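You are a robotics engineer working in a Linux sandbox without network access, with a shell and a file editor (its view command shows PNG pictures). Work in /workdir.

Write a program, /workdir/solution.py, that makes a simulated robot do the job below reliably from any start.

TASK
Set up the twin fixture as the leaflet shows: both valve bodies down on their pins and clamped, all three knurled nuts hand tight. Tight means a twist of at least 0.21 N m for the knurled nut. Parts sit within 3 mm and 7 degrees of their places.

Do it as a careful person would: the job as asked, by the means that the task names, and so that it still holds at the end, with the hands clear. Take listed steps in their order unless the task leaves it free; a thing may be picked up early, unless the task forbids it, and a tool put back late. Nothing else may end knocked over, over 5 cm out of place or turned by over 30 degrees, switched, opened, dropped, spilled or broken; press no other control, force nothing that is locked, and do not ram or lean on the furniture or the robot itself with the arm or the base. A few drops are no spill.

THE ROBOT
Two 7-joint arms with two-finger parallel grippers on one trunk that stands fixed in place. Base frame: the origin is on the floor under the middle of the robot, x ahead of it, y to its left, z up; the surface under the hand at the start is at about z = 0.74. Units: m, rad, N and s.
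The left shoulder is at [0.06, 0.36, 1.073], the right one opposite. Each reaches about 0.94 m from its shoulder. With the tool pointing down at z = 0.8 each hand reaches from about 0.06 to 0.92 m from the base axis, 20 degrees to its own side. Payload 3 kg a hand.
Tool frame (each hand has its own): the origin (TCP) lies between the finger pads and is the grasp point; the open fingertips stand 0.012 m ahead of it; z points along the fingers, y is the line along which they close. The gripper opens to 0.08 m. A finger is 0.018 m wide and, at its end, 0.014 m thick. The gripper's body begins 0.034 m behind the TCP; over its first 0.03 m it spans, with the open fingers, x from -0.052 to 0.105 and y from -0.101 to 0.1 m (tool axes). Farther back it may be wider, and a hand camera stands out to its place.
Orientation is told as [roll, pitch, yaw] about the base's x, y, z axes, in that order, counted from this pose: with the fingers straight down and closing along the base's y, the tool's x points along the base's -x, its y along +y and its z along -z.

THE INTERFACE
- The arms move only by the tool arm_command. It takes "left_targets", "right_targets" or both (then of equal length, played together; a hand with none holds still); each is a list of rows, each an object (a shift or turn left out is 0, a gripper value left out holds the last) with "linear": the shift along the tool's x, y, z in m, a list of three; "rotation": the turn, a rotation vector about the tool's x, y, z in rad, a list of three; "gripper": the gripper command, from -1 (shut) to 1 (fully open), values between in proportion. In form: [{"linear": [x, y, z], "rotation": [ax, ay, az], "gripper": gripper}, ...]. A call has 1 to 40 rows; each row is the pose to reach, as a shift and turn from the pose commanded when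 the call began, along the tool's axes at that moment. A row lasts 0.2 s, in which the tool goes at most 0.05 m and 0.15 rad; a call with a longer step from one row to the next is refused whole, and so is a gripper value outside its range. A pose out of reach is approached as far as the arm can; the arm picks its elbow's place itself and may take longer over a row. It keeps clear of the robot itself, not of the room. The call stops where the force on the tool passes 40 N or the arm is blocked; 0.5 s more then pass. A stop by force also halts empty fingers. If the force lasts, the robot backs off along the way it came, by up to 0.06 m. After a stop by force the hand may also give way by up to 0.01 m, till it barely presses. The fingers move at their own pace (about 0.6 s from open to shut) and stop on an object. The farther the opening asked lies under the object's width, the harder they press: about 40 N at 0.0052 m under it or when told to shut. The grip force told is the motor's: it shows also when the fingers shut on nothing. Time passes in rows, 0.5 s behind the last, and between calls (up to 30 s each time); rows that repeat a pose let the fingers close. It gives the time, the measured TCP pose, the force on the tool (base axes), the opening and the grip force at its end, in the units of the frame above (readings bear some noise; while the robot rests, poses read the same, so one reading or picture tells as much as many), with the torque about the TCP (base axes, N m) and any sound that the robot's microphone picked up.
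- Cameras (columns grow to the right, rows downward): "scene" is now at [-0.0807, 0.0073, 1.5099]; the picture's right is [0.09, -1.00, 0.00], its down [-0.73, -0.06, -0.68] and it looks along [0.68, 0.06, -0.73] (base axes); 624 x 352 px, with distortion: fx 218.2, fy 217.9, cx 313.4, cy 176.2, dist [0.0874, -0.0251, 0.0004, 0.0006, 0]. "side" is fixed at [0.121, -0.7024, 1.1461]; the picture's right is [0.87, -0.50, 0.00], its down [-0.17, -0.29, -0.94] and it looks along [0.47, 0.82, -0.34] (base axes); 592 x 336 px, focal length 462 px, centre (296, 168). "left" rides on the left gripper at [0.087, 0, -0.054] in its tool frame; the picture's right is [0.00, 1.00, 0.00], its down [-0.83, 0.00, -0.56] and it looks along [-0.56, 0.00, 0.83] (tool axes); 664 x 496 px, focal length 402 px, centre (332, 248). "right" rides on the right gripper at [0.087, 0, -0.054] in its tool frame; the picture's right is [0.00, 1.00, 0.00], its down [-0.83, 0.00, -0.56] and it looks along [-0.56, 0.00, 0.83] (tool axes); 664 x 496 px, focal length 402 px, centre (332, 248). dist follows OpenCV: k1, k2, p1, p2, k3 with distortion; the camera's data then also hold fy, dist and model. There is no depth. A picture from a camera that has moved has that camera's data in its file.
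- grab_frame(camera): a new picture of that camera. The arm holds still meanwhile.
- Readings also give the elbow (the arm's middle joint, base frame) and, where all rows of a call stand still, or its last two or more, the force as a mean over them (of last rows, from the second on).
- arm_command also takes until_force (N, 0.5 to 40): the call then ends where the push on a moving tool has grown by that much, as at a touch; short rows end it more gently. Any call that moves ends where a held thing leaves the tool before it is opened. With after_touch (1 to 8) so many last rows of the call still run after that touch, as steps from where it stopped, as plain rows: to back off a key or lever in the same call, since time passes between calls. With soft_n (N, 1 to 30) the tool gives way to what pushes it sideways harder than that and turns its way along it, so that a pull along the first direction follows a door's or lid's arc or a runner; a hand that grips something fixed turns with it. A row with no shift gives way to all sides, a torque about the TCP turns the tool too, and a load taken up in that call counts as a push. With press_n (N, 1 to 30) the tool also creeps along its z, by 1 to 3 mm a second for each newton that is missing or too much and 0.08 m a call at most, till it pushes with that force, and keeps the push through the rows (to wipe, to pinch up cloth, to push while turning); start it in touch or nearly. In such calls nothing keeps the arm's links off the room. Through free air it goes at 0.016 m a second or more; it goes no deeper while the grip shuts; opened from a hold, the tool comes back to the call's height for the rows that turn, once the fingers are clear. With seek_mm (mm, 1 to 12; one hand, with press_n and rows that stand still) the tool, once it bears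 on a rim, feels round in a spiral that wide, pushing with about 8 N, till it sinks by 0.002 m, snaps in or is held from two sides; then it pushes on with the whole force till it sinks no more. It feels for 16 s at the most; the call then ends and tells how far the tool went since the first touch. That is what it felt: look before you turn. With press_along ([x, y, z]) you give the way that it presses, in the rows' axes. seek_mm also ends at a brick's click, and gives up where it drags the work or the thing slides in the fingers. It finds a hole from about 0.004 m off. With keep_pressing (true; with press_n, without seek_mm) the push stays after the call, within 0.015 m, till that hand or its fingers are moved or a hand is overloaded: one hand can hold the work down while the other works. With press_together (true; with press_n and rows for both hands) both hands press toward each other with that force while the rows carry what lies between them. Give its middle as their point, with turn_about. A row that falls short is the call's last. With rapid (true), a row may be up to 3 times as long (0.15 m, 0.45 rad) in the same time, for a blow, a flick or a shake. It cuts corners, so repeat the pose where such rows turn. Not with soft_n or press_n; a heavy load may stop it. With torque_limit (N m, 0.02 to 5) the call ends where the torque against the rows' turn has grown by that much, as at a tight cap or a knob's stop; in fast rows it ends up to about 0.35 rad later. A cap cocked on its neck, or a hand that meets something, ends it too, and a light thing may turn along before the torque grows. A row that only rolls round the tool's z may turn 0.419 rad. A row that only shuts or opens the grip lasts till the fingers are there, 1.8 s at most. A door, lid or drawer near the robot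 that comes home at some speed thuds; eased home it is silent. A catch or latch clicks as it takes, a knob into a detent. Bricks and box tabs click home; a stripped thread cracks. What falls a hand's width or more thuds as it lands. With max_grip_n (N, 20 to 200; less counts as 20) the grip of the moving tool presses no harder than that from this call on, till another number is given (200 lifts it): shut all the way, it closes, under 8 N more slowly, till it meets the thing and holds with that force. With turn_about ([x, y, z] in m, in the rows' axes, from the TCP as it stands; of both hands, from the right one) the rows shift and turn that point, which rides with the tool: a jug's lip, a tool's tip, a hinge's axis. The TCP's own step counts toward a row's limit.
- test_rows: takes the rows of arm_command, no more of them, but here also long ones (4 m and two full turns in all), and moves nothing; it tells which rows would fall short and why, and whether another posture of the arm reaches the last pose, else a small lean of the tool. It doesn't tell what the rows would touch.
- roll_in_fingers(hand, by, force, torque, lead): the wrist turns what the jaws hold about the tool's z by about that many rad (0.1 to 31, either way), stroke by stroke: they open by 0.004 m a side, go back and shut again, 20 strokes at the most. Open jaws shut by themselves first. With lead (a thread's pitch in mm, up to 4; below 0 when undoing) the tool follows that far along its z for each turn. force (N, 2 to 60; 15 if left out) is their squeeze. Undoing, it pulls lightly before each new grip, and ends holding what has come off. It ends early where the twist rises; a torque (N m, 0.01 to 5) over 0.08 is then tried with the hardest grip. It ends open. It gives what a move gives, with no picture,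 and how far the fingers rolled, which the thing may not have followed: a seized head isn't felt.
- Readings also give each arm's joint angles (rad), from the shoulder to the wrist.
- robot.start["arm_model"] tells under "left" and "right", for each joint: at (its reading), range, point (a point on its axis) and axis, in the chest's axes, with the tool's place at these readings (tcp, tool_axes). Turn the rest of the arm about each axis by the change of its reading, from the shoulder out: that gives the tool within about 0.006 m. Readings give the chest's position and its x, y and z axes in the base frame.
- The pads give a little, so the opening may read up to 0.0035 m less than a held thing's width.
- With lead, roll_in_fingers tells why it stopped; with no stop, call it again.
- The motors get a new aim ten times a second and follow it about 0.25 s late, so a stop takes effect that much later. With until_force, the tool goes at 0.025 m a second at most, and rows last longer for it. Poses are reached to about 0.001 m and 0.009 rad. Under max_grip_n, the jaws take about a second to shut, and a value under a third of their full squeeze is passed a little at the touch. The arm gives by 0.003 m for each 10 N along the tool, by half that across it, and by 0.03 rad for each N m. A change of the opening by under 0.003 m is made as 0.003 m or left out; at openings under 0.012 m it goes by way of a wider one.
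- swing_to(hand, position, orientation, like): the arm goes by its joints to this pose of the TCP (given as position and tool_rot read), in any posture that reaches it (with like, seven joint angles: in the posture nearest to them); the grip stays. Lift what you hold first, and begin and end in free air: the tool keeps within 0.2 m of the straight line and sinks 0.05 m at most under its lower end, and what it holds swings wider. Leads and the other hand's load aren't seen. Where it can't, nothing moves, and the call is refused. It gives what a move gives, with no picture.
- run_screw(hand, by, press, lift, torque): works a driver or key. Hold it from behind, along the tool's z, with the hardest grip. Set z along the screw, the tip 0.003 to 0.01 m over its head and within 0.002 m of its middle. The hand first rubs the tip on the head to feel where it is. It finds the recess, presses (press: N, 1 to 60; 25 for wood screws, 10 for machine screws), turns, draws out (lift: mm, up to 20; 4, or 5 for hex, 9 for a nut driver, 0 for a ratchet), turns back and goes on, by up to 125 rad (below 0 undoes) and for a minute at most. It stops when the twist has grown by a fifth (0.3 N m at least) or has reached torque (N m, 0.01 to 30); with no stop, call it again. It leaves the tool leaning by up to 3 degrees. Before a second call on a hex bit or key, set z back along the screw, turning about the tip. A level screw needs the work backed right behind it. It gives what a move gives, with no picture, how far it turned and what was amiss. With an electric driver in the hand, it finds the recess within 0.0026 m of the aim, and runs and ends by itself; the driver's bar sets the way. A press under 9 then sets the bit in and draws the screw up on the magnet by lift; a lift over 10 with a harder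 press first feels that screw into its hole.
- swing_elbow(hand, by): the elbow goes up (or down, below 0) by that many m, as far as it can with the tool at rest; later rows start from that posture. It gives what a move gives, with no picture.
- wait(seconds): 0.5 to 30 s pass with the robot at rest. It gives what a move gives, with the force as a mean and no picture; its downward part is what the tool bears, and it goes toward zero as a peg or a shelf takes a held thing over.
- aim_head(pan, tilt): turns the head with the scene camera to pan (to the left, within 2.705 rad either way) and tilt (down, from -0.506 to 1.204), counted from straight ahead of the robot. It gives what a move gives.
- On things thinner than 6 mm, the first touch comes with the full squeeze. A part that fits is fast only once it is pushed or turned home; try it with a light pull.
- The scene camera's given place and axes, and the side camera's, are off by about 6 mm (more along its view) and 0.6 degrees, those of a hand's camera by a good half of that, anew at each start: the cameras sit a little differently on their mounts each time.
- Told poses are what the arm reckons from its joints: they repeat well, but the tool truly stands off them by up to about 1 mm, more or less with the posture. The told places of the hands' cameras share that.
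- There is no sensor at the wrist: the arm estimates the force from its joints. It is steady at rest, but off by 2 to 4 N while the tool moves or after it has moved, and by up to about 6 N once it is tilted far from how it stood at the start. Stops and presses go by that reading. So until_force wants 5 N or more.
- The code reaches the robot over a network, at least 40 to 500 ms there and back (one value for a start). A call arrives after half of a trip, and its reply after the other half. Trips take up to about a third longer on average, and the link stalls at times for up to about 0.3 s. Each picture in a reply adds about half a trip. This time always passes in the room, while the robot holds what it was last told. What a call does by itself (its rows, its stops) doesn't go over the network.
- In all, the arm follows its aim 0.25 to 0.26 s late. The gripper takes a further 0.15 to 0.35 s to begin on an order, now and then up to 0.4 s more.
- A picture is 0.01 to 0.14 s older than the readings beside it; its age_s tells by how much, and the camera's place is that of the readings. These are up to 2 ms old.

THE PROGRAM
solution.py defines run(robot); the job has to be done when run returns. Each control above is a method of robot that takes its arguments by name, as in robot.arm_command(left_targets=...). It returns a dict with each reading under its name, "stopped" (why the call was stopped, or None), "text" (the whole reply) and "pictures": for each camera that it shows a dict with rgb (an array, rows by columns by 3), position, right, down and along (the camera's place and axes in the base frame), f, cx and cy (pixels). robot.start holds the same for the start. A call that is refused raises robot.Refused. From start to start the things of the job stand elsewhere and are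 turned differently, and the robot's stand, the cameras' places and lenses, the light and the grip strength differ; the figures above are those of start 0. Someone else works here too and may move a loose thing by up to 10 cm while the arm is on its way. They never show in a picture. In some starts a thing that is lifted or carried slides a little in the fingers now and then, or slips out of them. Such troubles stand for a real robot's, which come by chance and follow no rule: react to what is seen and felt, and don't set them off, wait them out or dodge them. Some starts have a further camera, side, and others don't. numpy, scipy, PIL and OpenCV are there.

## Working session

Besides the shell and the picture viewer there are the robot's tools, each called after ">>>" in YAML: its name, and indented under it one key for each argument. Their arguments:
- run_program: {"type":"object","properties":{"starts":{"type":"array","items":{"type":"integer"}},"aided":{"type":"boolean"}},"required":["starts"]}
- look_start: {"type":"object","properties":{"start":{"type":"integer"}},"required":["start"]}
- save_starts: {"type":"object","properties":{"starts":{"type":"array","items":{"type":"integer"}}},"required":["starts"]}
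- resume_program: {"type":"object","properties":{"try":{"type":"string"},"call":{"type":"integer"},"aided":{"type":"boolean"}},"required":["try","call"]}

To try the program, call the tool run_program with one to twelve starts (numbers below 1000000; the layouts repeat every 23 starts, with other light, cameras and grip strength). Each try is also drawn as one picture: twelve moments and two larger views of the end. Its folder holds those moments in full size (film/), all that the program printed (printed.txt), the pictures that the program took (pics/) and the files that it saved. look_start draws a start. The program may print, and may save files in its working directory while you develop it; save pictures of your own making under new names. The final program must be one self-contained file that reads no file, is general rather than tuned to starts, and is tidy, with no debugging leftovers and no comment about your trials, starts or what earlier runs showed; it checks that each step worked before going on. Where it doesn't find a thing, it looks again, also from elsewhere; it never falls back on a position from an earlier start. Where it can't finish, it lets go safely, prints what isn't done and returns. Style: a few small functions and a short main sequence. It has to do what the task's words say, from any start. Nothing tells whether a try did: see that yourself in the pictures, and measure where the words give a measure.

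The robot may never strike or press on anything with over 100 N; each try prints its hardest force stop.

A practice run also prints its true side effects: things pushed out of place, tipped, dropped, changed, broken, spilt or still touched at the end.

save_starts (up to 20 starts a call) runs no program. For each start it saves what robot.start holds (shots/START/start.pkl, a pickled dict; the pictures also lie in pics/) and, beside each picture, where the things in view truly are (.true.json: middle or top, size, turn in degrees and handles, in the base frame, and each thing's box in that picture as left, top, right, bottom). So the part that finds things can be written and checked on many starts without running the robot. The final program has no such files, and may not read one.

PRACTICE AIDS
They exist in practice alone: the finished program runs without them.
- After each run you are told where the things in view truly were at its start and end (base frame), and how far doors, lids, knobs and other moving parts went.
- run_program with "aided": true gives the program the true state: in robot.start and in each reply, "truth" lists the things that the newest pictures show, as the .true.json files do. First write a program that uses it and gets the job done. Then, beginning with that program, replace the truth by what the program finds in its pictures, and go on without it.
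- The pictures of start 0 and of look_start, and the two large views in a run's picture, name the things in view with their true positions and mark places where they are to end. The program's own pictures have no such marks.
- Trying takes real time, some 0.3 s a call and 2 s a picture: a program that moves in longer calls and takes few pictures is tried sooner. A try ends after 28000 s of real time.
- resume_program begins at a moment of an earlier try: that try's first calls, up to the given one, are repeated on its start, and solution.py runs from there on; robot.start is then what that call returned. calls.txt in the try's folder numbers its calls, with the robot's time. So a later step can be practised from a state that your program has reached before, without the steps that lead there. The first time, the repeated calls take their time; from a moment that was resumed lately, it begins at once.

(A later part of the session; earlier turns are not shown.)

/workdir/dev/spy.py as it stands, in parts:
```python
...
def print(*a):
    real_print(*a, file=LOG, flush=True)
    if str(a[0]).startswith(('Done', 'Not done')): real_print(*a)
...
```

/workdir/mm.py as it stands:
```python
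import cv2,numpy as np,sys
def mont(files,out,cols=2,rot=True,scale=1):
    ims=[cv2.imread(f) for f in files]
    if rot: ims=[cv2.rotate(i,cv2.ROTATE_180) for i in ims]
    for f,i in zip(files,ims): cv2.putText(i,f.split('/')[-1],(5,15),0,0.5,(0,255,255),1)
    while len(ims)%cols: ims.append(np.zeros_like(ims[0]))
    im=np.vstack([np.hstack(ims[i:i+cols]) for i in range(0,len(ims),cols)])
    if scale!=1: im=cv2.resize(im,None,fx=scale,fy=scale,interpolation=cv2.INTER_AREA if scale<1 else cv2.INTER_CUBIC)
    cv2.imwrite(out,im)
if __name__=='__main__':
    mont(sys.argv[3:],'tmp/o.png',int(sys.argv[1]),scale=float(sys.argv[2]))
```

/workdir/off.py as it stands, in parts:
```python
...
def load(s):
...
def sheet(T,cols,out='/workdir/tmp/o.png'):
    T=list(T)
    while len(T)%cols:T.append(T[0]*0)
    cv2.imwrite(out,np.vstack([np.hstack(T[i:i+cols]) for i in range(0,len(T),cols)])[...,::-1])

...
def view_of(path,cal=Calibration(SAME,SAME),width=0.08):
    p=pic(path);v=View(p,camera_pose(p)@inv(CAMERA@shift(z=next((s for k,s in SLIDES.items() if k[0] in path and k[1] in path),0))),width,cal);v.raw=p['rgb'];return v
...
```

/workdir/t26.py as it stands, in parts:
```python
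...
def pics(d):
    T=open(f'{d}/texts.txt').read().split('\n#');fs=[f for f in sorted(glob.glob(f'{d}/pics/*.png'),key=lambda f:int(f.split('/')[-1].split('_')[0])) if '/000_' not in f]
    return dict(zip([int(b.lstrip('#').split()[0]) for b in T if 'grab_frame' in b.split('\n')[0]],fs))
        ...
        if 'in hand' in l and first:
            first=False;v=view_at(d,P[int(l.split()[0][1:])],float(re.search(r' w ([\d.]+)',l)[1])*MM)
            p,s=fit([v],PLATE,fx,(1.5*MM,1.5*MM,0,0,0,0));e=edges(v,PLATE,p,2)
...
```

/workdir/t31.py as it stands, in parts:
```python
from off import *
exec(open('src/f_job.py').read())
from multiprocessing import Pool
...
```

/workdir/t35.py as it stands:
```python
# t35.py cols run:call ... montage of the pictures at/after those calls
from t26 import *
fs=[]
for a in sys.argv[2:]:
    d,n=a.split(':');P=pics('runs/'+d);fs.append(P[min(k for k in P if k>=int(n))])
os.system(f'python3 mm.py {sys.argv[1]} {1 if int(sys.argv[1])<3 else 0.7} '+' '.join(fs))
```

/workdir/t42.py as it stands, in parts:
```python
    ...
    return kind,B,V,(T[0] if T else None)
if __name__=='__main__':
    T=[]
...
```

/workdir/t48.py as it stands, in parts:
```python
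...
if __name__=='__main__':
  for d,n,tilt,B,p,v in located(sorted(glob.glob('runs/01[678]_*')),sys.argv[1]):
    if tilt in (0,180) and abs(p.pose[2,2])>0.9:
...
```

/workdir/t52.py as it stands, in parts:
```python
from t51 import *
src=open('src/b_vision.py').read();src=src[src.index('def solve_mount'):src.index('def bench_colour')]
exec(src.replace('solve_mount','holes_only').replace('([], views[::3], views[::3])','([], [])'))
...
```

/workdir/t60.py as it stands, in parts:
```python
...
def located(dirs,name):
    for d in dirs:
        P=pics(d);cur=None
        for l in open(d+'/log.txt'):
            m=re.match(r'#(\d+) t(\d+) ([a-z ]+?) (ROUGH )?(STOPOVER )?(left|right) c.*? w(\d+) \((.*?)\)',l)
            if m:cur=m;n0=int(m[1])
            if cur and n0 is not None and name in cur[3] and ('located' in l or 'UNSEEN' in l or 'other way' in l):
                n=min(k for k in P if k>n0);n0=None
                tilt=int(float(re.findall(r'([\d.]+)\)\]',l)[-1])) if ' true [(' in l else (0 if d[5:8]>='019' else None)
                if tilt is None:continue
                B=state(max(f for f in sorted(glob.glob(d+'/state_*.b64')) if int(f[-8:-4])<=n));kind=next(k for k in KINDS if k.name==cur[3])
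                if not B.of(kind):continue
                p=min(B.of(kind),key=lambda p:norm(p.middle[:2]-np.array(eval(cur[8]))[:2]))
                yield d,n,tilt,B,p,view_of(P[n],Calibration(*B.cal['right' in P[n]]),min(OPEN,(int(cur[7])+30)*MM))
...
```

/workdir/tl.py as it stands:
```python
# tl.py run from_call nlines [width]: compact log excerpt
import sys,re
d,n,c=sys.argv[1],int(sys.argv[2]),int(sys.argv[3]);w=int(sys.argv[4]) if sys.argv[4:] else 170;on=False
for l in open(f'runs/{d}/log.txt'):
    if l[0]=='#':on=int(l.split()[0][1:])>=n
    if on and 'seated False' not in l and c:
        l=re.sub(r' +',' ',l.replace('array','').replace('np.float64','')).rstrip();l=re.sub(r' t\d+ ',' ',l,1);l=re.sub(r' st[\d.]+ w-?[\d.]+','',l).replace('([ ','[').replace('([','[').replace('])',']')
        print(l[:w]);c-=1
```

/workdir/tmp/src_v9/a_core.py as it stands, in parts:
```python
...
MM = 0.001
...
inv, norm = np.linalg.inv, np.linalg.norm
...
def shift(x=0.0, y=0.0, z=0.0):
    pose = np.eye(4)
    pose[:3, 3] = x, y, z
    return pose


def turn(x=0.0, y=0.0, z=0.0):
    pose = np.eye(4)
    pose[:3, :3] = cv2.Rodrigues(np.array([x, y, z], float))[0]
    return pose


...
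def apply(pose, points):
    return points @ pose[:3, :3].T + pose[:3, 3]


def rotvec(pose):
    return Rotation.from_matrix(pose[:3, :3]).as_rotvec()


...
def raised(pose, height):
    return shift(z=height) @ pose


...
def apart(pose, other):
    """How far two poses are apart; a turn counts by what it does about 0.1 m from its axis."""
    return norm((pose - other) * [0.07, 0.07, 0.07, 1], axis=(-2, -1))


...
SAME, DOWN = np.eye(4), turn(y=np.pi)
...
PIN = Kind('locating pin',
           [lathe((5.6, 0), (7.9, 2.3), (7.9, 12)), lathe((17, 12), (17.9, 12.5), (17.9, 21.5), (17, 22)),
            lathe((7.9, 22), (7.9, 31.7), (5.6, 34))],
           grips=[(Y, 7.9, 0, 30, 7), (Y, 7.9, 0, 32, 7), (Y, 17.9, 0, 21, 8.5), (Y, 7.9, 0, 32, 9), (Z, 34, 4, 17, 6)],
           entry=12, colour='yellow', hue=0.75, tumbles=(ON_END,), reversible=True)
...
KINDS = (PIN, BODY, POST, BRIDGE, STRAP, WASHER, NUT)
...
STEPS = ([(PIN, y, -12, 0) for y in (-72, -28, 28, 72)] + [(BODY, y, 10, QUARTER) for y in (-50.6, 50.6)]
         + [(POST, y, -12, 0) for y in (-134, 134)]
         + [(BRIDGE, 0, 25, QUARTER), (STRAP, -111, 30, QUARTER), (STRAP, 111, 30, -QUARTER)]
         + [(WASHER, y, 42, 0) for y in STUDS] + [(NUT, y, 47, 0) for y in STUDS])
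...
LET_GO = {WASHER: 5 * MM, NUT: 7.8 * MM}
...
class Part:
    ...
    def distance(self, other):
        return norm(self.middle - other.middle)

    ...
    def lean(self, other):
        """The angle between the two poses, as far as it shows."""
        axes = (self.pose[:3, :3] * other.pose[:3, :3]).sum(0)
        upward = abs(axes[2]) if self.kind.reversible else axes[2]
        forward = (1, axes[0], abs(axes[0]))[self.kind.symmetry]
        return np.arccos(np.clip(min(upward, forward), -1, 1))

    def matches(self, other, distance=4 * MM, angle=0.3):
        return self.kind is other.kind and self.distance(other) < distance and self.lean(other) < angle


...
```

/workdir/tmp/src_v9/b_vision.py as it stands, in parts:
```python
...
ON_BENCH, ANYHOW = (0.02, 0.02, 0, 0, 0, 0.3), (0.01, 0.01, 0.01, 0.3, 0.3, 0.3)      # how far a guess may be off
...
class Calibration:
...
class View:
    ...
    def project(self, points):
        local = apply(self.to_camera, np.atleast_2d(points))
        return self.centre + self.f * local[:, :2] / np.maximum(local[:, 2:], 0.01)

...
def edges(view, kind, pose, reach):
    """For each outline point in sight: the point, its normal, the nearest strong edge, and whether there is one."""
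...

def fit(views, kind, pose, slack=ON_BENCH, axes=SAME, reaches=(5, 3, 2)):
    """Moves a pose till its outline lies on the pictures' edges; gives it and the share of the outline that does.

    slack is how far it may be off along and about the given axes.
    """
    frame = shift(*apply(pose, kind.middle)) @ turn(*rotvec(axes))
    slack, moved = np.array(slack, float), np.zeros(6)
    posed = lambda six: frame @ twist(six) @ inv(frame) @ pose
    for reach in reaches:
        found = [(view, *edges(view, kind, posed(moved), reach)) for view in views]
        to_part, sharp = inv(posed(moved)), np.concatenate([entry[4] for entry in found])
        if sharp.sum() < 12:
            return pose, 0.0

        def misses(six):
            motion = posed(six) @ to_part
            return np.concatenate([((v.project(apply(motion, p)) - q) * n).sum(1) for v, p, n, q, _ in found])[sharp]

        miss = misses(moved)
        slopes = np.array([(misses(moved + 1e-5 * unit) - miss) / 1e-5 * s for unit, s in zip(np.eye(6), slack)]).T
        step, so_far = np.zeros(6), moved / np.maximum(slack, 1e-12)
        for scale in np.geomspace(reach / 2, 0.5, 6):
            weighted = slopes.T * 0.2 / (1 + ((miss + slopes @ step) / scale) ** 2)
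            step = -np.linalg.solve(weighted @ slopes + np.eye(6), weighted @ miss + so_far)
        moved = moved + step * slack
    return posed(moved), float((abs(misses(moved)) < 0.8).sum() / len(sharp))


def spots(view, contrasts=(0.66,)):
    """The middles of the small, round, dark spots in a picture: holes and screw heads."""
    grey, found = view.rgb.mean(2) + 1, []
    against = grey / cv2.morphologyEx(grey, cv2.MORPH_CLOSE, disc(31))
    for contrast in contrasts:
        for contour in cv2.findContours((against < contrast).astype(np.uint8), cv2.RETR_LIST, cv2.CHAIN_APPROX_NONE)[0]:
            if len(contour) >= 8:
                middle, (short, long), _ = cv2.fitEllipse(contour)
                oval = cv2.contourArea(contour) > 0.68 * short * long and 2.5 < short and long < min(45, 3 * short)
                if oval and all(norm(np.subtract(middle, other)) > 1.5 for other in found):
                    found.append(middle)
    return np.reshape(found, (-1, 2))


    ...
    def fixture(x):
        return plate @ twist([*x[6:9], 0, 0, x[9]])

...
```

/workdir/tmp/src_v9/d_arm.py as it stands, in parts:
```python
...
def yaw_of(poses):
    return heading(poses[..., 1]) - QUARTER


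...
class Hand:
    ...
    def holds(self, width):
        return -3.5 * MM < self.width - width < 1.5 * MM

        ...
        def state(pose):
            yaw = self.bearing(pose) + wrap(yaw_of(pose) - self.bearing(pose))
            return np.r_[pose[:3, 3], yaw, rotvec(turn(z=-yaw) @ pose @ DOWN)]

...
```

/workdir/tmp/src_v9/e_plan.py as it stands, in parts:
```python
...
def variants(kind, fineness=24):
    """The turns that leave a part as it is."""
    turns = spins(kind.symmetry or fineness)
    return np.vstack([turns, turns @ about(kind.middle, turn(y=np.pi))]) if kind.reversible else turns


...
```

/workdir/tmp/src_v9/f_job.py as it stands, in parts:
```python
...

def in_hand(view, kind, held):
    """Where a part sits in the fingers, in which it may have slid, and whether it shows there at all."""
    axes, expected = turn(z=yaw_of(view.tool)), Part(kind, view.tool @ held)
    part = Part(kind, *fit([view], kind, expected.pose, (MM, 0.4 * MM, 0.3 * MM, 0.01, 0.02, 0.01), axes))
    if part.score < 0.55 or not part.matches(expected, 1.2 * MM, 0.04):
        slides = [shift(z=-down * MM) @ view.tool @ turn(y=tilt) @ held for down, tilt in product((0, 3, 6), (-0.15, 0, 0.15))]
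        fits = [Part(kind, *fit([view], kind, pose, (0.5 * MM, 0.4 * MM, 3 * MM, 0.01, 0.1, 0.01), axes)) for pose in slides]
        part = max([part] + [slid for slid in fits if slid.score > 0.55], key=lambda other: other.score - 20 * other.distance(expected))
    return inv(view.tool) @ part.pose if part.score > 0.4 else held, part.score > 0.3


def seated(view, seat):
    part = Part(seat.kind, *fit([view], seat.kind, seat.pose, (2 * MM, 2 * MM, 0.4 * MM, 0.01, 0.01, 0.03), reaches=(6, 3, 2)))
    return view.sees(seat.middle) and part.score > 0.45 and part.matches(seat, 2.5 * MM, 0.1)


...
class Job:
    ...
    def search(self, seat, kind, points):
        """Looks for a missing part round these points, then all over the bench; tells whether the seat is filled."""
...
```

View /workdir/tmp/o.png

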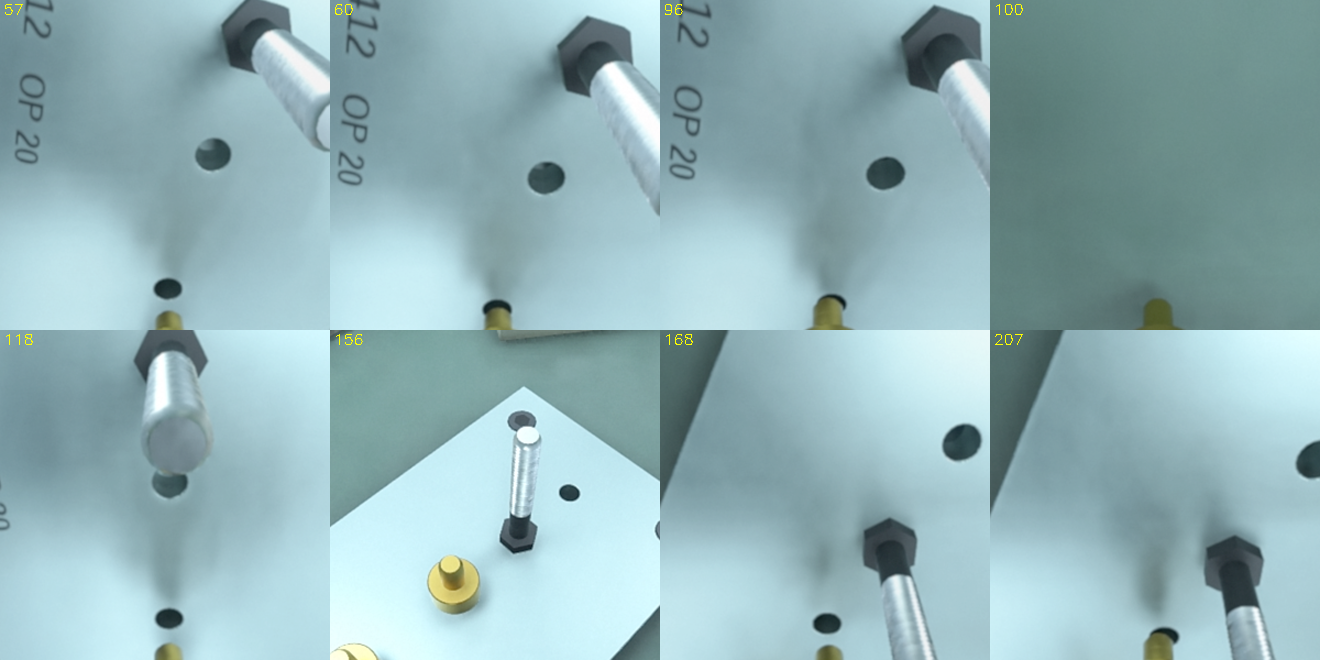

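```bash
cd /workdir && cat > t64.py <<'EOF'
from t42 import *
exec(open('src/f_job.py').read())
def tile2(v,kind,pose,text,size=330):
    pts,n,q,ok=edges(v,kind,pose,2);u=v.project(pts);a=v.project(apply(pose,kind.points));c=(a.max(0)+a.min(0))/2;h=np.ptp(a,axis=0).max()/2+14;k=size/(2*h)
    M=np.array([[-k,0,size/2+k*c[0]],[0,-k,size/2+k*c[1]]]);im=cv2.warpAffine(v.raw,M,(size,size),flags=cv2.INTER_CUBIC);im=(255*(im/255)**0.7).astype(np.uint8)
    good=ok&(abs(((u-q)*n).sum(1))<0.8)
    for p,g in zip(u@M[:,:2].T+M[:,2],good):cv2.circle(im,tuple(p.round().astype(int)),1,(0,255,0) if g else (255,0,0),-1)
    cv2.putText(im,text,(3,14),0,0.45,(255,0,255),1);return im
if __name__=='__main__':
  d='runs/023_start123';P=pics(d);B=state(d+'/state_0035.b64');T=[]
  held0=inv(shift(0,0,30*MM)@DOWN@shift(z=-7*MM))
  for n in (57,118,131,168):
    v=view_of(P[n],Calibration(*B.cal['right' in P[n]]),0.0068);axes=turn(z=yaw_of(v.tool))
    h,_=in_hand(v,PIN,held0)
    a=fit([v],PIN,v.tool@held0,(MM, 0.4 * MM, 0.3 * MM, 0.01, 0.02, 0.01), axes)
    f=lambda p:f'{(apply(inv(v.tool)@p,np.array([0,0,0.03]))-[0,0,0.007])*1e3} t{np.degrees(rotvec(inv(v.tool)@p@inv(held0)))[1]:.1f} foot {(apply(inv(v.tool)@p,np.zeros(3))-[0,0,0.037])*1e3}'
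    print(n,'first',f(a[0]),a[1],'| final',f(v.tool@h))
    T+=[tile2(v,PIN,v.tool@held0,f'{n} expected'),tile2(v,PIN,a[0],f'first {a[1]:.2f}'),tile2(v,PIN,v.tool@h,'final')]
    slides=[shift(z=-down * MM) @ v.tool @ turn(y=tilt) @ held0 for down, tilt in product((0, 3, 6), (-0.15, 0, 0.15))]
    for pose in slides:
        p,s=fit([v], PIN, pose, (0.5 * MM, 0.4 * MM, 3 * MM, 0.01, 0.1, 0.01), axes);print('     ',f(p),round(s,2))
  sheet(T,3)
EOF
python3 t64.py
```

```text
57 first [ 0.76 -0.09  0.1 ] t0.1 foot [ 0.82 -0.08  0.1 ] 0.4470588235294118 | final [-3.2   0.03  3.57] t1.8 foot [-2.24  0.04  3.55]
      [-0.85  0.11  1.59] t-9.4 foot [-5.74  0.12  1.19] 0.35
      [ 0.02 -0.07  1.4 ] t-0.9 foot [-0.43 -0.11  1.4 ] 0.66
      [ 0.71 -0.19  0.95] t10.0 foot [ 5.91 -0.23  0.5 ] 0.21
      [-3.2   0.03  3.57] t1.8 foot [-2.24  0.04  3.55] 0.75
      [-0.06 -0.07  1.46] t-0.8 foot [-0.46 -0.1   1.46] 0.65
      [ 0.79 -0.24  1.34] t9.2 foot [ 5.61 -0.27  0.95] 0.15
      [-2.12  0.07  5.53] t-4.2 foot [-4.29  0.07  5.45] 0.48
      [-0.88 -0.2   5.64] t3.7 foot [ 1.06 -0.21  5.58] 0.28
      [ 0.69 -0.26  6.13] t10.1 foot [ 5.96 -0.24  5.66] 0.14
118 first [-0.05 -0.01  0.01] t0.3 foot [0.12 0.01 0.01] 0.8705882352941177 | final [-0.05 -0.01  0.01] t0.3 foot [0.12 0.01 0.01]
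      [-2.18 -0.02  1.25] t-2.8 foot [-3.63 -0.01  1.22] 0.5
      [-0.25 -0.02  0.11] t0.8 foot [0.17 0.01 0.11] 0.87
      [ 1.04  0.32 -0.85] t8.1 foot [ 5.28  0.38 -1.15] 0.24
      [-2.93  0.04  3.06] t0.3 foot [-2.78  0.03  3.06] 0.77
      [1.6  0.04 2.83] t-7.7 foot [-2.4   0.05  2.57] 0.44
      [ 1.83 -0.05  2.9 ] t4.7 foot [ 4.31 -0.03  2.8 ] 0.11
      [-1.51  0.01  5.12] t-6.1 foot [-4.72  0.01  4.95] 0.58
      [-1.3  -0.04  5.23] t5.7 foot [ 1.66 -0.03  5.09] 0.31
      [ 0.81 -0.08  5.17] t9.6 foot [ 5.83 -0.07  4.75] 0.07
131 first [0.61 0.2  0.14] t-0.4 foot [0.42 0.21 0.14] 0.5 | final [-0.02  0.15  0.74] t-0.3 foot [-0.16  0.2   0.74]
      [-1.32  0.03  1.49] t-7.2 foot [-5.08 -0.01  1.25] 0.38
      [-0.02  0.15  0.74] t-0.3 foot [-0.16  0.2   0.74] 0.61
      [ 1.05  0.44 -0.01] t8.4 foot [ 5.42  0.53 -0.33] 0.22
      [-2.27 -0.01  3.31] t-3.0 foot [-3.86 -0.02  3.27] 0.33
      [-0.1   0.15  0.79] t-0.2 foot [-0.19  0.19  0.79] 0.56
      [1.59 0.52 2.98] t5.9 foot [4.68 0.5  2.82] 0.17
      [-1.8   0.15  5.31] t-5.3 foot [-4.55  0.14  5.18] 0.41
      [-1.27  0.28  5.69] t5.7 foot [1.68 0.28 5.54] 0.15
      [1.23 0.42 4.72] t7.5 foot [5.15 0.43 4.46] 0.13
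168 first [-0.42  0.07  0.06] t-0.3 foot [-0.6   0.08  0.06] 0.5 | final [-3.1   0.07  2.11] t1.1 foot [-2.5   0.09  2.1 ]
      [-2.01  0.06  1.33] t-3.8 foot [-3.97  0.08  1.27] 0.5
      [ 0.01  0.06 -0.04] t-1.2 foot [-0.63  0.07 -0.05] 0.62
      [ 0.92  0.05 -0.51] t8.9 foot [ 5.56  0.05 -0.87] 0.21
      [-3.1   0.07  2.11] t1.1 foot [-2.5   0.09  2.1 ] 0.81
      [-0.59 -0.13  4.06] t2.5 foot [ 0.7  -0.13  4.04] 0.21
      [ 0.5  -0.19  3.25] t10.9 foot [ 6.19 -0.18  2.71] 0.08
      [-1.59  0.09  4.64] t-6.6 foot [-5.06  0.11  4.44] 0.54
      [-0.13 -0.1   4.93] t0.1 foot [-0.09 -0.09  4.93] 0.15
      [ 0.07 -0.11  6.08] t13.1 foot [ 6.86 -0.13  5.3 ] 0.16
```

View /workdir/tmp/o.png

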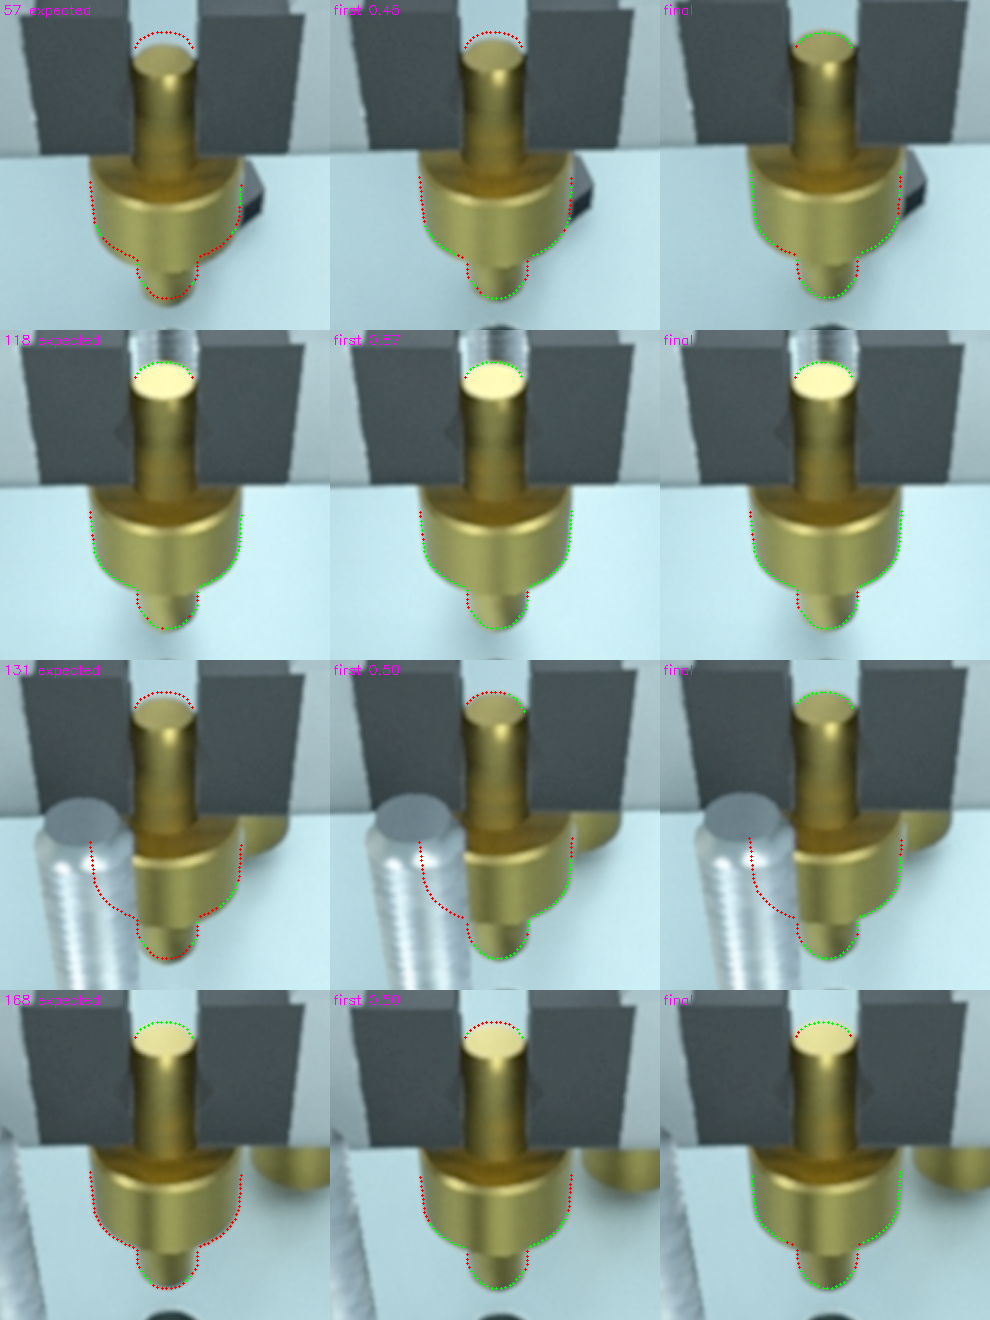

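```bash
cd /workdir && cat > t65.py <<'EOF'
# first in-hand looks of final moves: cache of (run, call, kind, nominal held, pecks, outcome)
from t64 import *
def firsts(d):
    P=pics(d);L=open(d+'/log.txt').read().splitlines();S=sorted(glob.glob(d+'/state_*.b64'))
    for i,l in enumerate(L):
        m=re.match(r'#(\d+) t(\d+) ([a-z ]+?) (left|right) c',l)
        if not m:continue
        j=i+1
        while j<len(L) and not re.match(r'#(\d+) t(\d+) [a-z]',L[j]) and L[j][0]=='#':j+=1
        H=[x for x in L[i:j] if 'in hand' in x];F=[x for x in L[i:j] if 'feel' in x]
        if not H:continue
        n=int(H[0].split()[0][1:]);B=state(max(f for f in S if int(f[-8:-4])<=n));kind,y,z,yaw=STEPS[len(B.placed)]
        if kind.name!=m[3]:continue
        w=float(re.search(r' w ([\d.]+)',H[0])[1])*MM;cal=B.cal['right' in P[n]];v=view_of(P[n],Calibration(*cal),w)
        goal=raised(B.fixture@shift(0,y*MM,z*MM)@turn(z=yaw),LET_GO.get(kind,0)+(kind.entry+12)*MM)
        tools=holds(kind)[0];cand=(goal@variants(kind)@tools[:,None]);e=apart(cand,v.tool);a,b=np.unravel_index(e.argmin(),e.shape)
        if e.min()>3*MM:continue
        ok=j==len(L) or L[j][0]=='#'
        yield dict(d=d,n=n,k=KINDS.index(kind),f=P[n],cal=cal,w=w,held=inv(tools[a]),pecks=len(F),ok=ok,line=H[0])
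if __name__=='__main__':
    C=[c for d in sorted(glob.glob('runs/02[23]_*')+[x for x in glob.glob('runs/019_*') if '110' not in x]) for c in firsts(d)]
    pickle.dump(C,open('tmp/firsts.pkl','wb'));print(len(C))
    for k in range(7):print(KINDS[k].name,np.bincount([min(c['pecks'],6) for c in C if c['k']==k]))
EOF
time python3 t65.py
cat > t66.py <<'EOF'
from t64 import *
from multiprocessing import Pool
def variant(view, kind, held, sx, pen=20):
    axes, expected = turn(z=yaw_of(view.tool)), Part(kind, view.tool @ held)
    part = Part(kind, *fit([view], kind, expected.pose, (MM, 0.4 * MM, 0.3 * MM, 0.01, 0.02, 0.01), axes))
    if part.score < 0.55 or not part.matches(expected, 1.2 * MM, 0.04):
        slides = [shift(z=-down * MM) @ view.tool @ turn(y=tilt) @ held for down, tilt in product((0, 3, 6), (-0.15, 0, 0.15))]
        fits = [Part(kind, *fit([view], kind, pose, (sx * MM, 0.4 * MM, 3 * MM, 0.01, 0.1, 0.01), axes)) for pose in slides]
        part = max([part] + [slid for slid in fits if slid.score > 0.55], key=lambda other: other.score - pen * other.distance(expected))
    foot=(inv(axes)[:3,:3]@(part.pose[:3,3]-expected.pose[:3,3]))*1e3
    return np.r_[foot,np.degrees(part.lean(expected)),part.score]
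def one(c):
    v=view_of(c['f'],Calibration(*c['cal']),c['w']);return [variant(v,KINDS[c['k']],c['held'],sx) for sx in (0.5,0.1)]
if __name__=='__main__':
    C=pickle.load(open('tmp/firsts.pkl','rb'));R=Pool(2).map(one,C,8)
    np.set_printoptions(precision=1)
    for c,(a,b) in zip(C,R):
        if norm(a[:2]-b[:2])>0.7 or c['pecks']>3:print(c['d'][5:8],c['d'][14:],c['n'],KINDS[c['k']].name[:6],'pecks',c['pecks'],'' if c['ok'] else 'FAIL',a[:4],round(a[4],2),'|',b[:4],round(b[4],2))
EOF
time python3 t66.py
```

```text
587
locating pin [  0 131   5   2   1   0   2]
valve body [ 0 62  8]
heel post [ 0 65  3]
bridge clamp [ 0 32  2]
strap clamp [ 0 67]
washer [ 0 96  5  0  0  1  1]
knurled nut [  0 103   1]
019 100 210 washer pecks 7  [-0.2  0.1 -0.1  0.2] 0.82 | [-0.2  0.1 -0.1  0.2] 0.82
019 101 55 locati pecks 4  [0.7 0.1 0.2 0.6] 0.52 | [0.7 0.1 0.2 0.6] 0.52
019 102 73 locati pecks 1  [0.4 0.3 2.1 0.8] 0.74 | [1.9 0.4 0.2 0.4] 0.73
019 104 147 bridge pecks 1  [ 0.5 -0.1  0.9  0.2] 0.89 | [ 1.3 -0.1  0.3  0.5] 0.88
019 108 112 valve  pecks 1  [ 0.8 -0.  -3.3  0.2] 0.97 | [-0.  -0.  -2.9  0.4] 0.91
019 108 273 washer pecks 5  [-0.2 -0.  -0.1  0.7] 0.79 | [-0.2 -0.  -0.1  0.7] 0.79
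023 123 57 locati pecks 15 FAIL [ 2.2  0.1 -3.6  1.8] 0.75 | [ 2.4  0.1 -3.7  2. ] 0.75
023 123 168 locati pecks 15 FAIL [ 2.5  0.1 -2.1  1.2] 0.81 | [ 2.6  0.1 -2.2  1.3] 0.78
real	0m18.990s
user	0m16.929s
sys	0m1.477s

real	0m20.337s
user	0m37.275s
sys	0m2.100s
```

```bash
cd /workdir && grep -n "axes" src/*.py dev/*.py | grep -v "def lattice\|product(\*axes)" | cut -c1-170; cat > t66.py <<'EOF'
from t64 import *
from multiprocessing import Pool
src=open('src/b_vision.py').read();a=src.index('def fit(');b=src.index('def spots(')
exec(src[a:b].replace('def fit(','def fit2(').replace("frame = shift(*apply(pose, kind.middle)) @ turn(*rotvec(axes))","frame = axes"))
def variant(view, kind, held, sx, new):
    axes, expected = turn(z=yaw_of(view.tool)), Part(kind, view.tool @ held)
    pivot=shift(*apply(view.tool,np.array([0,0,4*MM])))@axes
    f=(lambda pose,slack:fit2([view],kind,pose,slack,pivot)) if new else (lambda pose,slack:fit([view],kind,pose,slack,axes))
    part = Part(kind, *f(expected.pose, (MM, 0.4 * MM, 0.3 * MM, 0.01, 0.02, 0.01)))
    if part.score < 0.55 or not part.matches(expected, 1.2 * MM, 0.04):
        slides = [shift(z=-down * MM) @ (pivot@turn(y=tilt)@inv(pivot)@expected.pose if new else view.tool @ turn(y=tilt) @ held) for down, tilt in product((0, 3, 6), (-0.15, 0, 0.15))]
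        fits = [Part(kind, *f(pose, (sx * MM, 0.4 * MM, 3 * MM, 0.01, 0.1, 0.01))) for pose in slides]
        part = max([part] + [slid for slid in fits if slid.score > 0.55], key=lambda other: other.score - 20 * other.distance(expected))
    foot=(inv(axes)[:3,:3]@(part.pose[:3,3]-expected.pose[:3,3]))*1e3
    return np.r_[foot,np.degrees(part.lean(expected)),part.score]
def one(c):
    v=view_of(c['f'],Calibration(*c['cal']),c['w']);return [variant(v,KINDS[c['k']],c['held'],*a) for a in ((0.5,0),(0.5,1),(0.25,1))]
if __name__=='__main__':
    C=pickle.load(open('tmp/firsts.pkl','rb'));R=Pool(2).map(one,C,8)
    np.set_printoptions(precision=1)
    for c,r in zip(C,R):
        if max(norm(r[0][:3]-b[:3]) for b in r)>0.7 or c['pecks']>3 or norm(r[1][:2])>1.5:print(c['d'][5:8],c['d'][14:],c['n'],KINDS[c['k']].name[:6],'pecks',c['pecks'],'' if c['ok'] else 'FAIL',*[f'{a[:4]} {a[4]:.2f} |' for a in r])
    R=np.array(R);print((R[...,4]).mean(0),(R[...,4]<0.4).sum(0))
EOF
time python3 t66.py
```

```text
src/a_core.py:221:        axes = (self.pose[:3, :3] * other.pose[:3, :3]).sum(0)
src/a_core.py:222:        upward = abs(axes[2]) if self.kind.reversible else axes[2]
src/a_core.py:223:        forward = (1, axes[0], abs(axes[0]))[self.kind.symmetry]
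src/b_vision.py:34:    axes = np.array([picture['right'], picture['down'], picture['along']]).T
src/b_vision.py:35:    return shift(*picture['position']) @ turn(*Rotation.from_matrix(axes).as_rotvec())
src/b_vision.py:149:def fit(views, kind, pose, slack=ON_BENCH, axes=SAME, reaches=(5, 3, 2)):
src/b_vision.py:152:    slack is how far it may be off along and about the given axes.
src/b_vision.py:154:    frame = shift(*apply(pose, kind.middle)) @ turn(*rotvec(axes))
src/d_arm.py:25:    world = points @ poses[..., :3, :3].swapaxes(-1, -2) + poses[..., None, :3, 3]
src/e_plan.py:61:    eyes = lattice([87], (-18, 18), [-74]) @ poses[:, :3, :3].swapaxes(1, 2) + poses[:, None, :3, 3]
src/f_job.py:31:    axes, expected = turn(z=yaw_of(view.tool)), Part(kind, view.tool @ held)
src/f_job.py:32:    part = Part(kind, *fit([view], kind, expected.pose, (MM, 0.4 * MM, 0.3 * MM, 0.01, 0.02, 0.01), axes))
src/f_job.py:35:        fits = [Part(kind, *fit([view], kind, pose, (0.5 * MM, 0.4 * MM, 3 * MM, 0.01, 0.1, 0.01), axes)) for pose in slides]
019 100 210 washer pecks 7  [-0.2  0.1 -0.1  0.2] 0.82 | [-0.2  0.1 -0.1  0.2] 0.82 | [-0.2  0.1 -0.1  0.2] 0.82 |
019 101 55 locati pecks 4  [0.7 0.1 0.2 0.6] 0.52 | [0.8 0.1 0.2 0.4] 0.49 | [0.8 0.1 0.2 0.4] 0.49 |
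019 104 147 bridge pecks 1  [ 0.5 -0.1  0.9  0.2] 0.89 | [ 0.5 -0.1  0.9  0.2] 0.89 | [ 1.3 -0.1  0.3  0.5] 0.88 |
019 104 186 washer pecks 1  [1.5 0.  0.3 1. ] 0.83 | [1.5 0.  0.3 1. ] 0.82 | [1.5 0.  0.3 1. ] 0.82 |
019 104 199 washer pecks 1  [1.4 0.  1.3 2.7] 0.86 | [-1.3 -0.  -0.2  0.5] 0.23 | [-1.3 -0.  -0.2  0.5] 0.23 |
019 105 224 washer pecks 1  [ 1.5 -0.   1.5  2.6] 0.77 | [-1.1  0.  -0.1  0.3] 0.22 | [0.3 0.1 1.9 4.7] 0.55 |
019 106 180 washer pecks 1  [ 1.4 -0.   1.   2.2] 0.84 | [ 0.3 -0.1  1.4  3.5] 0.59 | [ 0.3 -0.1  1.4  3.5] 0.58 |
019 106 192 washer pecks 1  [ 1.4 -0.   1.   2.2] 0.81 | [ 0.2 -0.   1.9  1.1] 0.84 | [ 0.1 -0.   2.   1. ] 0.85 |
019 107 203 washer pecks 1  [1.2 0.1 0.3 1.2] 0.86 | [0.2 0.1 1.  0.8] 0.86 | [1.2 0.1 0.2 1.3] 0.86 |
019 108 112 valve  pecks 1  [ 0.8 -0.  -3.3  0.2] 0.97 | [ 0.4 -0.  -3.1  0.3] 0.96 | [ 0.  -0.  -2.9  0.4] 0.91 |
019 108 273 washer pecks 5  [-0.2 -0.  -0.1  0.7] 0.79 | [-0.2 -0.  -0.1  0.7] 0.79 | [-0.2 -0.  -0.1  0.7] 0.79 |
022 107 68 locati pecks 1  [-0.9  0.1 -0.2  0.4] 0.58 | [-0.2  0.1 -1.4  0.6] 0.88 | [-0.2  0.1 -1.3  0.5] 0.86 |
022 112 180 washer pecks 1  [1.1 0.  0.6 2.1] 0.83 | [0.1 0.  1.3 1.2] 0.79 | [0.1 0.  1.3 1.1] 0.80 |
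022 112 250 washer pecks 1  [ 1.4 -0.   1.2  2.3] 0.77 | [ 0.3 -0.1  1.7  2.5] 0.62 | [ 0.2 -0.1  1.8  2.3] 0.66 |
022 114 209 washer pecks 1  [1.4 0.  1.6 2.4] 0.83 | [0.3 0.  2.5 1.4] 0.80 | [0.1 0.  2.6 1.4] 0.77 |
022 115 242 washer pecks 1  [ 1.4 -0.   1.5  2.7] 0.72 | [0.3 0.1 1.9 3.7] 0.59 | [0.3 0.1 2.  3.7] 0.59 |
023 122 231 washer pecks 1  [ 1.3 -0.   0.5  1.4] 0.74 | [ 1.5 -0.   0.3  1. ] 0.75 | [ 1.5 -0.   0.3  1. ] 0.75 |
023 123 57 locati pecks 15 FAIL [ 2.2  0.1 -3.6  1.8] 0.75 | [ 0.7 -0.1 -1.6  1. ] 0.74 | [ 1.6 -0.1 -1.5  2.9] 0.73 |
023 123 168 locati pecks 15 FAIL [ 2.5  0.1 -2.1  1.2] 0.81 | [ 1.   0.1 -0.2  1.5] 0.63 | [ 1.   0.  -0.1  1.7] 0.62 |
023 124 194 washer pecks 1  [ 1.5 -0.1  1.2  4. ] 0.59 | [-1.1 -0.  -0.2  0.6] 0.19 | [-1.1 -0.  -0.2  0.6] 0.19 |
023 124 220 washer pecks 1  [ 1.3 -0.1  1.4  2.3] 0.68 | [ 0.1 -0.1  2.   1.9] 0.69 | [ 0.1 -0.1  2.   1.9] 0.69 |
023 129 183 washer pecks 1  [ 1.4 -0.1  1.2  2.3] 0.85 | [ 0.4 -0.   1.4  4.7] 0.57 | [ 0.3 -0.   1.5  4.7] 0.57 |
[0.8 0.8 0.8] [6 9 8]
real	0m25.005s
user	0m46.403s
sys	0m2.096s
```

```bash
cd /workdir && cat > t67.py <<'EOF'
from t65 import *
from t66 import variant
from multiprocessing import Pool
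def one(c):
    v=view_of(c['f'],Calibration(*c['cal']),c['w']);l=c['line'];kind=KINDS[c['k']]
    A=[np.array(x.split(),float) for x in re.findall(r'\[([-\d. ]+)\]',l.replace(',',' '))]
    axes=turn(z=yaw_of(v.tool));t=(inv(axes)[:3,:3]@(A[0]+A[2]))
    return [np.r_[t,0,0]]+[variant(v,kind,c['held'],*a) for a in ((0.5,0),(0.5,1),(0.8,1))]
if __name__=='__main__':
    C=[c for d in sorted(glob.glob('runs/01[678]_*')) for c in firsts(d) if c['line'].count('array')==1];print(len(C))
    R=np.array(Pool(2).map(one,C,8));K=np.array([c['k'] for c in C]);np.set_printoptions(precision=2)
    for k in range(7):
        r=R[K==k];diff=norm(r[:,1,:3]-r[:,2,:3],axis=1)>0.6;print(KINDS[k].name,len(r),'truth mean',r[:,0,:3].mean(0),'rms x',[(np.sqrt(((r[:,i,0]-r[:,0,0])**2).mean())).round(2) for i in (1,2,3)],'nominal',np.sqrt((r[:,0,0]**2).mean()).round(2))
        for x in r[diff][:9]:print('     true',x[0,[0,2]],*[f'| {a[[0,2]]} {a[4]:.2f}' for a in x[1:]])
EOF
time python3 t67.py 2>&1 | sed 's/np.float64//g'
```

```text
480
locating pin 143 truth mean [-0.32  0.07 -0.37] rms x [(0.95), (0.92), (0.92)] nominal 0.83
     true [ 0.63 -0.5 ] | [4.82 0.07] 0.60 | [4.05 1.75] 0.63 | [3.7  1.98] 0.63
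     true [-0.21 -2.2 ] | [1.2  0.15] 0.84 | [0.73 1.38] 0.81 | [0.74 1.31] 0.82
     true [ 0.8 -2.1] | [ 2.53 -3.51] 0.69 | [ 1.25 -0.75] 0.71 | [ 1.35 -0.88] 0.72
valve body 68 truth mean [ 0.17  0.04 -0.61] rms x [(1.81), (1.81), (1.81)] nominal 1.86
heel post 66 truth mean [ 0.07  0.04 -0.28] rms x [(1.05), (1.05), (1.05)] nominal 0.98
     true [0.57 1.1 ] | [1.34 0.19] 0.86 | [0.81 0.93] 0.87 | [0.86 0.86] 0.88
bridge clamp 32 truth mean [ 0.26 -0.24 -0.27] rms x [(0.72), (0.62), (0.64)] nominal 0.73
     true [ 0.5 -1.1] | [ 1.21 -2.08] 0.87 | [ 0.44 -1.63] 0.83 | [ 0.64 -1.85] 0.85
     true [ 0.  -0.4] | [ 2.1  -0.13] 0.57 | [ 0.47 -0.46] 0.57 | [ 0.97 -0.75] 0.60
strap clamp 58 truth mean [-0.03 -0.1  -0.22] rms x [(0.76), (0.75), (0.76)] nominal 0.74
     true [0.51 0.7 ] | [-0.37  2.54] 0.55 | [-0.07  3.57] 0.77 | [-0.02  3.57] 0.82
washer 72 truth mean [-0.11 -0.28  0.42] rms x [(0.97), (0.83), (0.84)] nominal 0.78
     true [-1.1  0.2] | [1.38 1.19] 0.80 | [0.31 1.74] 0.64 | [0.47 1.62] 0.66
     true [-0.8  0.2] | [1.48 0.87] 0.73 | [0.21 1.52] 0.65 | [0.25 1.49] 0.65
     true [-1.7  0.8] | [1.36 1.46] 0.60 | [-1.02 -0.12] 0.19 | [-1.02 -0.12] 0.19
     true [0.8 0.7] | [1.2  0.31] 0.62 | [0.22 0.98] 0.75 | [0.27 0.95] 0.76
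     true [-0.7  1.1] | [1.41 1.11] 0.82 | [0.42 1.3 ] 0.57 | [0.54 1.27] 0.59
     true [0.31 1.1 ] | [1.45 1.25] 0.62 | [-0.95 -0.15] 0.15 | [-0.95 -0.15] 0.15
     true [-0.9 -0.3] | [0.05 1.04] 0.69 | [1.29 0.29] 0.70 | [1.29 0.29] 0.70
     true [0.5 1. ] | [1.21 0.38] 0.84 | [0.24 1.12] 0.80 | [0.52 0.91] 0.82
     true [-0.09  2.  ] | [1.11 0.55] 0.80 | [0.16 1.24] 0.78 | [0.31 1.13] 0.79
knurled nut 41 truth mean [-0.21 -0.3  -0.11] rms x [(2.24), (2.23), (2.23)] nominal 2.23
     true [ 0.8 -1.8] | [-0.56  0.  ] 0.42 | [ 0.15 -1.24] 0.61 | [ 0.55 -1.48] 0.68
real	0m36.721s
user	0m56.158s
sys	0m1.125s
```

```bash
cd /workdir && python3 - <<'EOF'
p='src/b_vision.py';s=open(p).read()
old=s[s.index('def fit('):s.index('    slack, moved = np.array(slack')]
new='''def fit(views, kind, pose, slack=ON_BENCH, pivot=None, reaches=(5, 3, 2)):
    """Moves a pose till its outline lies on the pictures' edges; gives it and the share of the outline that does.

    slack is how far it may be off along and about the axes of a pivot, which is at its middle unless given.
    """
    frame = shift(*apply(pose, kind.middle)) if pivot is None else pivot
'''
s=s.replace(old,new);open(p,'w').write(s)
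p='src/f_job.py';s=open(p).read()
old=s[s.index("    axes, expected = turn(z=yaw_of(view.tool))"):s.index("        part = max([part] + [slid")]
new='''    pads, expected = shift(*(view.tool @ shift(z=4 * MM))[:3, 3]) @ turn(z=yaw_of(view.tool)), Part(kind, view.tool @ held)
    part = Part(kind, *fit([view], kind, expected.pose, (MM, 0.4 * MM, 0.3 * MM, 0.01, 0.02, 0.01), pads))
    if part.score < 0.55 or not part.matches(expected, 1.2 * MM, 0.04):
        slides = [pads @ shift(z=up * MM) @ turn(y=tilt) @ inv(pads) for up, tilt in product((2, 0, -3, -6), (-0.15, 0, 0.15))]
        slack = (0.5 * MM, 0.4 * MM, 3 * MM, 0.01, 0.1, 0.01)
        fits = [Part(kind, *fit([view], kind, slide @ expected.pose, slack, pads)) for slide in slides]
'''
s=s.replace(old,new);open(p,'w').write(s)
EOF
sed -n '/^def in_hand/,/^def seated/p' src/f_job.py; cat > t68.py <<'EOF'
from t65 import *
from multiprocessing import Pool
NEW=in_hand
O=dict(globals())
for f in ('tmp/src_v9/b_vision.py','tmp/src_v9/f_job.py'):
    s=open(f).read();a=s.index('def fit(' if 'b_v' in f else 'def in_hand(');b=s.index('def spots(' if 'b_v' in f else 'def seated(');exec(s[a:b],O)
def one(c):
    v=view_of(c['f'],Calibration(*c['cal']),c['w']);kind=KINDS[c['k']];axes=turn(z=yaw_of(v.tool));r=[]
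    for f in (O['in_hand'],NEW):
        h,shows=f(v,kind,c['held']);r.append(np.r_[inv(axes)[:3,:3]@((v.tool@h)[:3,3]-(v.tool@c['held'])[:3,3])*1e3,fit([v],kind,v.tool@h,(0,)*6,reaches=(2,))[1],shows])
    return r
if __name__=='__main__':
    C=pickle.load(open('tmp/firsts.pkl','rb'));R=np.array(Pool(2).map(one,C,8));np.set_printoptions(precision=1)
    for c,r in zip(C,R):
        if norm(r[0,:2]-r[1,:2])>0.6 or norm(r[1,:2])>1.4 or not r[1,4]:print(c['d'][5:8],c['d'][14:],c['n'],KINDS[c['k']].name[:6],'pecks',c['pecks'],*[f'{a[[0,2]]} {a[3]:.2f} {a[4]:.0f} |' for a in r])
    print(R[...,3].mean(0).round(3).tolist(),R[...,4].sum(0))
EOF
python3 t68.py
```

```text
def in_hand(view, kind, held):
    """Where a part sits in the fingers, in which it may have slid, and whether it shows there at all."""
    pads, expected = shift(*(view.tool @ shift(z=4 * MM))[:3, 3]) @ turn(z=yaw_of(view.tool)), Part(kind, view.tool @ held)
    part = Part(kind, *fit([view], kind, expected.pose, (MM, 0.4 * MM, 0.3 * MM, 0.01, 0.02, 0.01), pads))
    if part.score < 0.55 or not part.matches(expected, 1.2 * MM, 0.04):
        slides = [pads @ shift(z=up * MM) @ turn(y=tilt) @ inv(pads) for up, tilt in product((2, 0, -3, -6), (-0.15, 0, 0.15))]
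        slack = (0.5 * MM, 0.4 * MM, 3 * MM, 0.01, 0.1, 0.01)
        fits = [Part(kind, *fit([view], kind, slide @ expected.pose, slack, pads)) for slide in slides]
        part = max([part] + [slid for slid in fits if slid.score > 0.55], key=lambda other: other.score - 20 * other.distance(expected))
    return inv(view.tool) @ part.pose if part.score > 0.4 else held, part.score > 0.3


def seated(view, seat):
019 103 179 strap  pecks 1 [ 1.4 -0.2] 0.87 1 | [ 1.4 -0.2] 0.86 1 |
019 103 284 knurle pecks 1 [0. 0.] 0.05 0 | [0.8 3.6] 0.80 1 |
019 104 186 washer pecks 1 [1.5 0.3] 0.83 1 | [1.5 0.3] 0.83 1 |
019 104 199 washer pecks 1 [1.4 1.3] 0.86 1 | [-0.1  2.6] 0.84 1 |
019 105 156 heel p pecks 1 [0. 0.] 0.28 1 | [1.3 2.3] 0.83 1 |
019 105 224 washer pecks 1 [1.5 1.5] 0.80 1 | [0.5 2.3] 0.82 1 |
019 106 180 washer pecks 1 [1.4 1. ] 0.85 1 | [0.4 1.7] 0.81 1 |
019 106 192 washer pecks 1 [1.4 1. ] 0.81 1 | [0.4 1.7] 0.86 1 |
019 107 203 washer pecks 1 [1.2 0.3] 0.86 1 | [0.2 1. ] 0.86 1 |
019 109 249 washer pecks 1 [1.4 0.3] 0.76 1 | [1.4 0.3] 0.74 1 |
022 107 68 locati pecks 1 [-0.9 -0.2] 0.59 1 | [-0.2 -1.4] 0.86 1 |
022 112 180 washer pecks 1 [1.1 0.6] 0.83 1 | [0.1 1.3] 0.81 1 |
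022 112 250 washer pecks 1 [1.4 1.2] 0.78 1 | [-0.3  2.2] 0.85 1 |
022 114 209 washer pecks 1 [1.4 1.6] 0.83 1 | [0.4 2.4] 0.89 1 |
022 115 242 washer pecks 1 [1.4 1.5] 0.74 1 | [0.4 2.2] 0.78 1 |
023 122 231 washer pecks 1 [1.3 0.5] 0.74 1 | [1.5 0.3] 0.74 1 |
023 123 57 locati pecks 15 [ 2.2 -3.6] 0.75 1 | [ 0.7 -1.6] 0.71 1 |
023 123 168 locati pecks 15 [ 2.5 -2.1] 0.81 1 | [ 1.  -0.2] 0.63 1 |
023 124 194 washer pecks 1 [1.5 1.2] 0.58 1 | [0.5 2.3] 0.77 1 |
023 124 220 washer pecks 1 [1.3 1.4] 0.68 1 | [-0.   2.1] 0.71 1 |
023 129 183 washer pecks 1 [1.4 1.2] 0.86 1 | [0.5 1.9] 0.84 1 |
023 130 139 heel p pecks 1 [0. 0.] 0.28 1 | [0.7 3.2] 0.89 1 |
023 132 280 knurle pecks 1 [0. 0.] 0.08 0 | [0. 0.] 0.08 0 |
023 134 230 washer pecks 1 [1.6 0.1] 0.81 1 | [1.4 0.2] 0.80 1 |
[0.787, 0.794] [583. 586.]
```

```bash
cd /workdir && python3 tl.py 023_start132 273 22 170 2>/dev/null; python3 t35.py 3 023_start132:275 023_start132:280 023_start132:283
```

```text
#273 knurled nut right c0.0 w30 (0.554,-0.101,0.019) y73 p-0 -> (0.740,-0.051,0.093) y75 p-0
#275 located [ 0.1 -0.3 0. ] 0.0deg sc 0.73 loose 2
#280 in hand [0. 0. 0.] [0. 0. 0.] sc 0.08 w 28.4
#282 in hand [0. 0. 0.] [0. 0. 0.] sc 0.03 w 28.4
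#283 feel True [ 1.3 0.5 11.1] F [1.2, -0.2, 2.2]
knurled nut: it would not go down
#285 feel True [ -0.2 -1.1 194.8] F [1.1, 0.3, 2.5]
#293 stray [[87.9, -52. , -10.8], 0.76, 0), ([-186.8, -55.6, -10.8], 0.64, 0)]
#293 search -> False [[828. , -102.8, 749.9], 0.76, 1), [553.4, -105.9, 749.9], 0.64, 1)] TRUE []
#294 knurled nut right c0.0 w30 (0.553,-0.106,0.019) y89 p-0 -> (0.740,-0.051,0.093) y60 p-0
#296 located [-0.2 -0.2 0. ] 0.0deg sc 0.69 loose 2
#301 in hand [ 0. -0.1 0.1] [-0.1 0.1 0. ] sc 0.81 w 29.4
#302 feel True [ 0.8 -0.1 -1.2] F [1.7, -0.2, 2.3]
#303 roll [739.4 -49.4 827.5] 18.326 7 None
#304 roll [739.2 -48.7 823.8] 15.708 6 None
#305 roll [739. -48.7 823.7] 2.461 3 the twist at the wrist rose to the torque asked for
#308 seated True [-0.4 0.5 -0.3] 0.69
#309 knurled nut STOPOVER right c7.4 w30 (0.827,-0.103,0.022) y-179 p10 -> (0.620,0.111,0.022) y105 p10
#311 located [ 0.3 -0.5 0. ] 0.0deg sc 0.67 loose 1
#316 in hand [ 0.2 -0.4 -0.3] [0.1 0.9 0. ] sc 0.75 w 29.0
#317 feel False [ 1.4 0.3 -0.3] F [0.0, -0.4, 6.9]
#321 knurled nut left c0.0 w30 (0.620,0.110,0.019) y-60 p-0 -> (0.740,0.053,0.093) y-75 p-0
```

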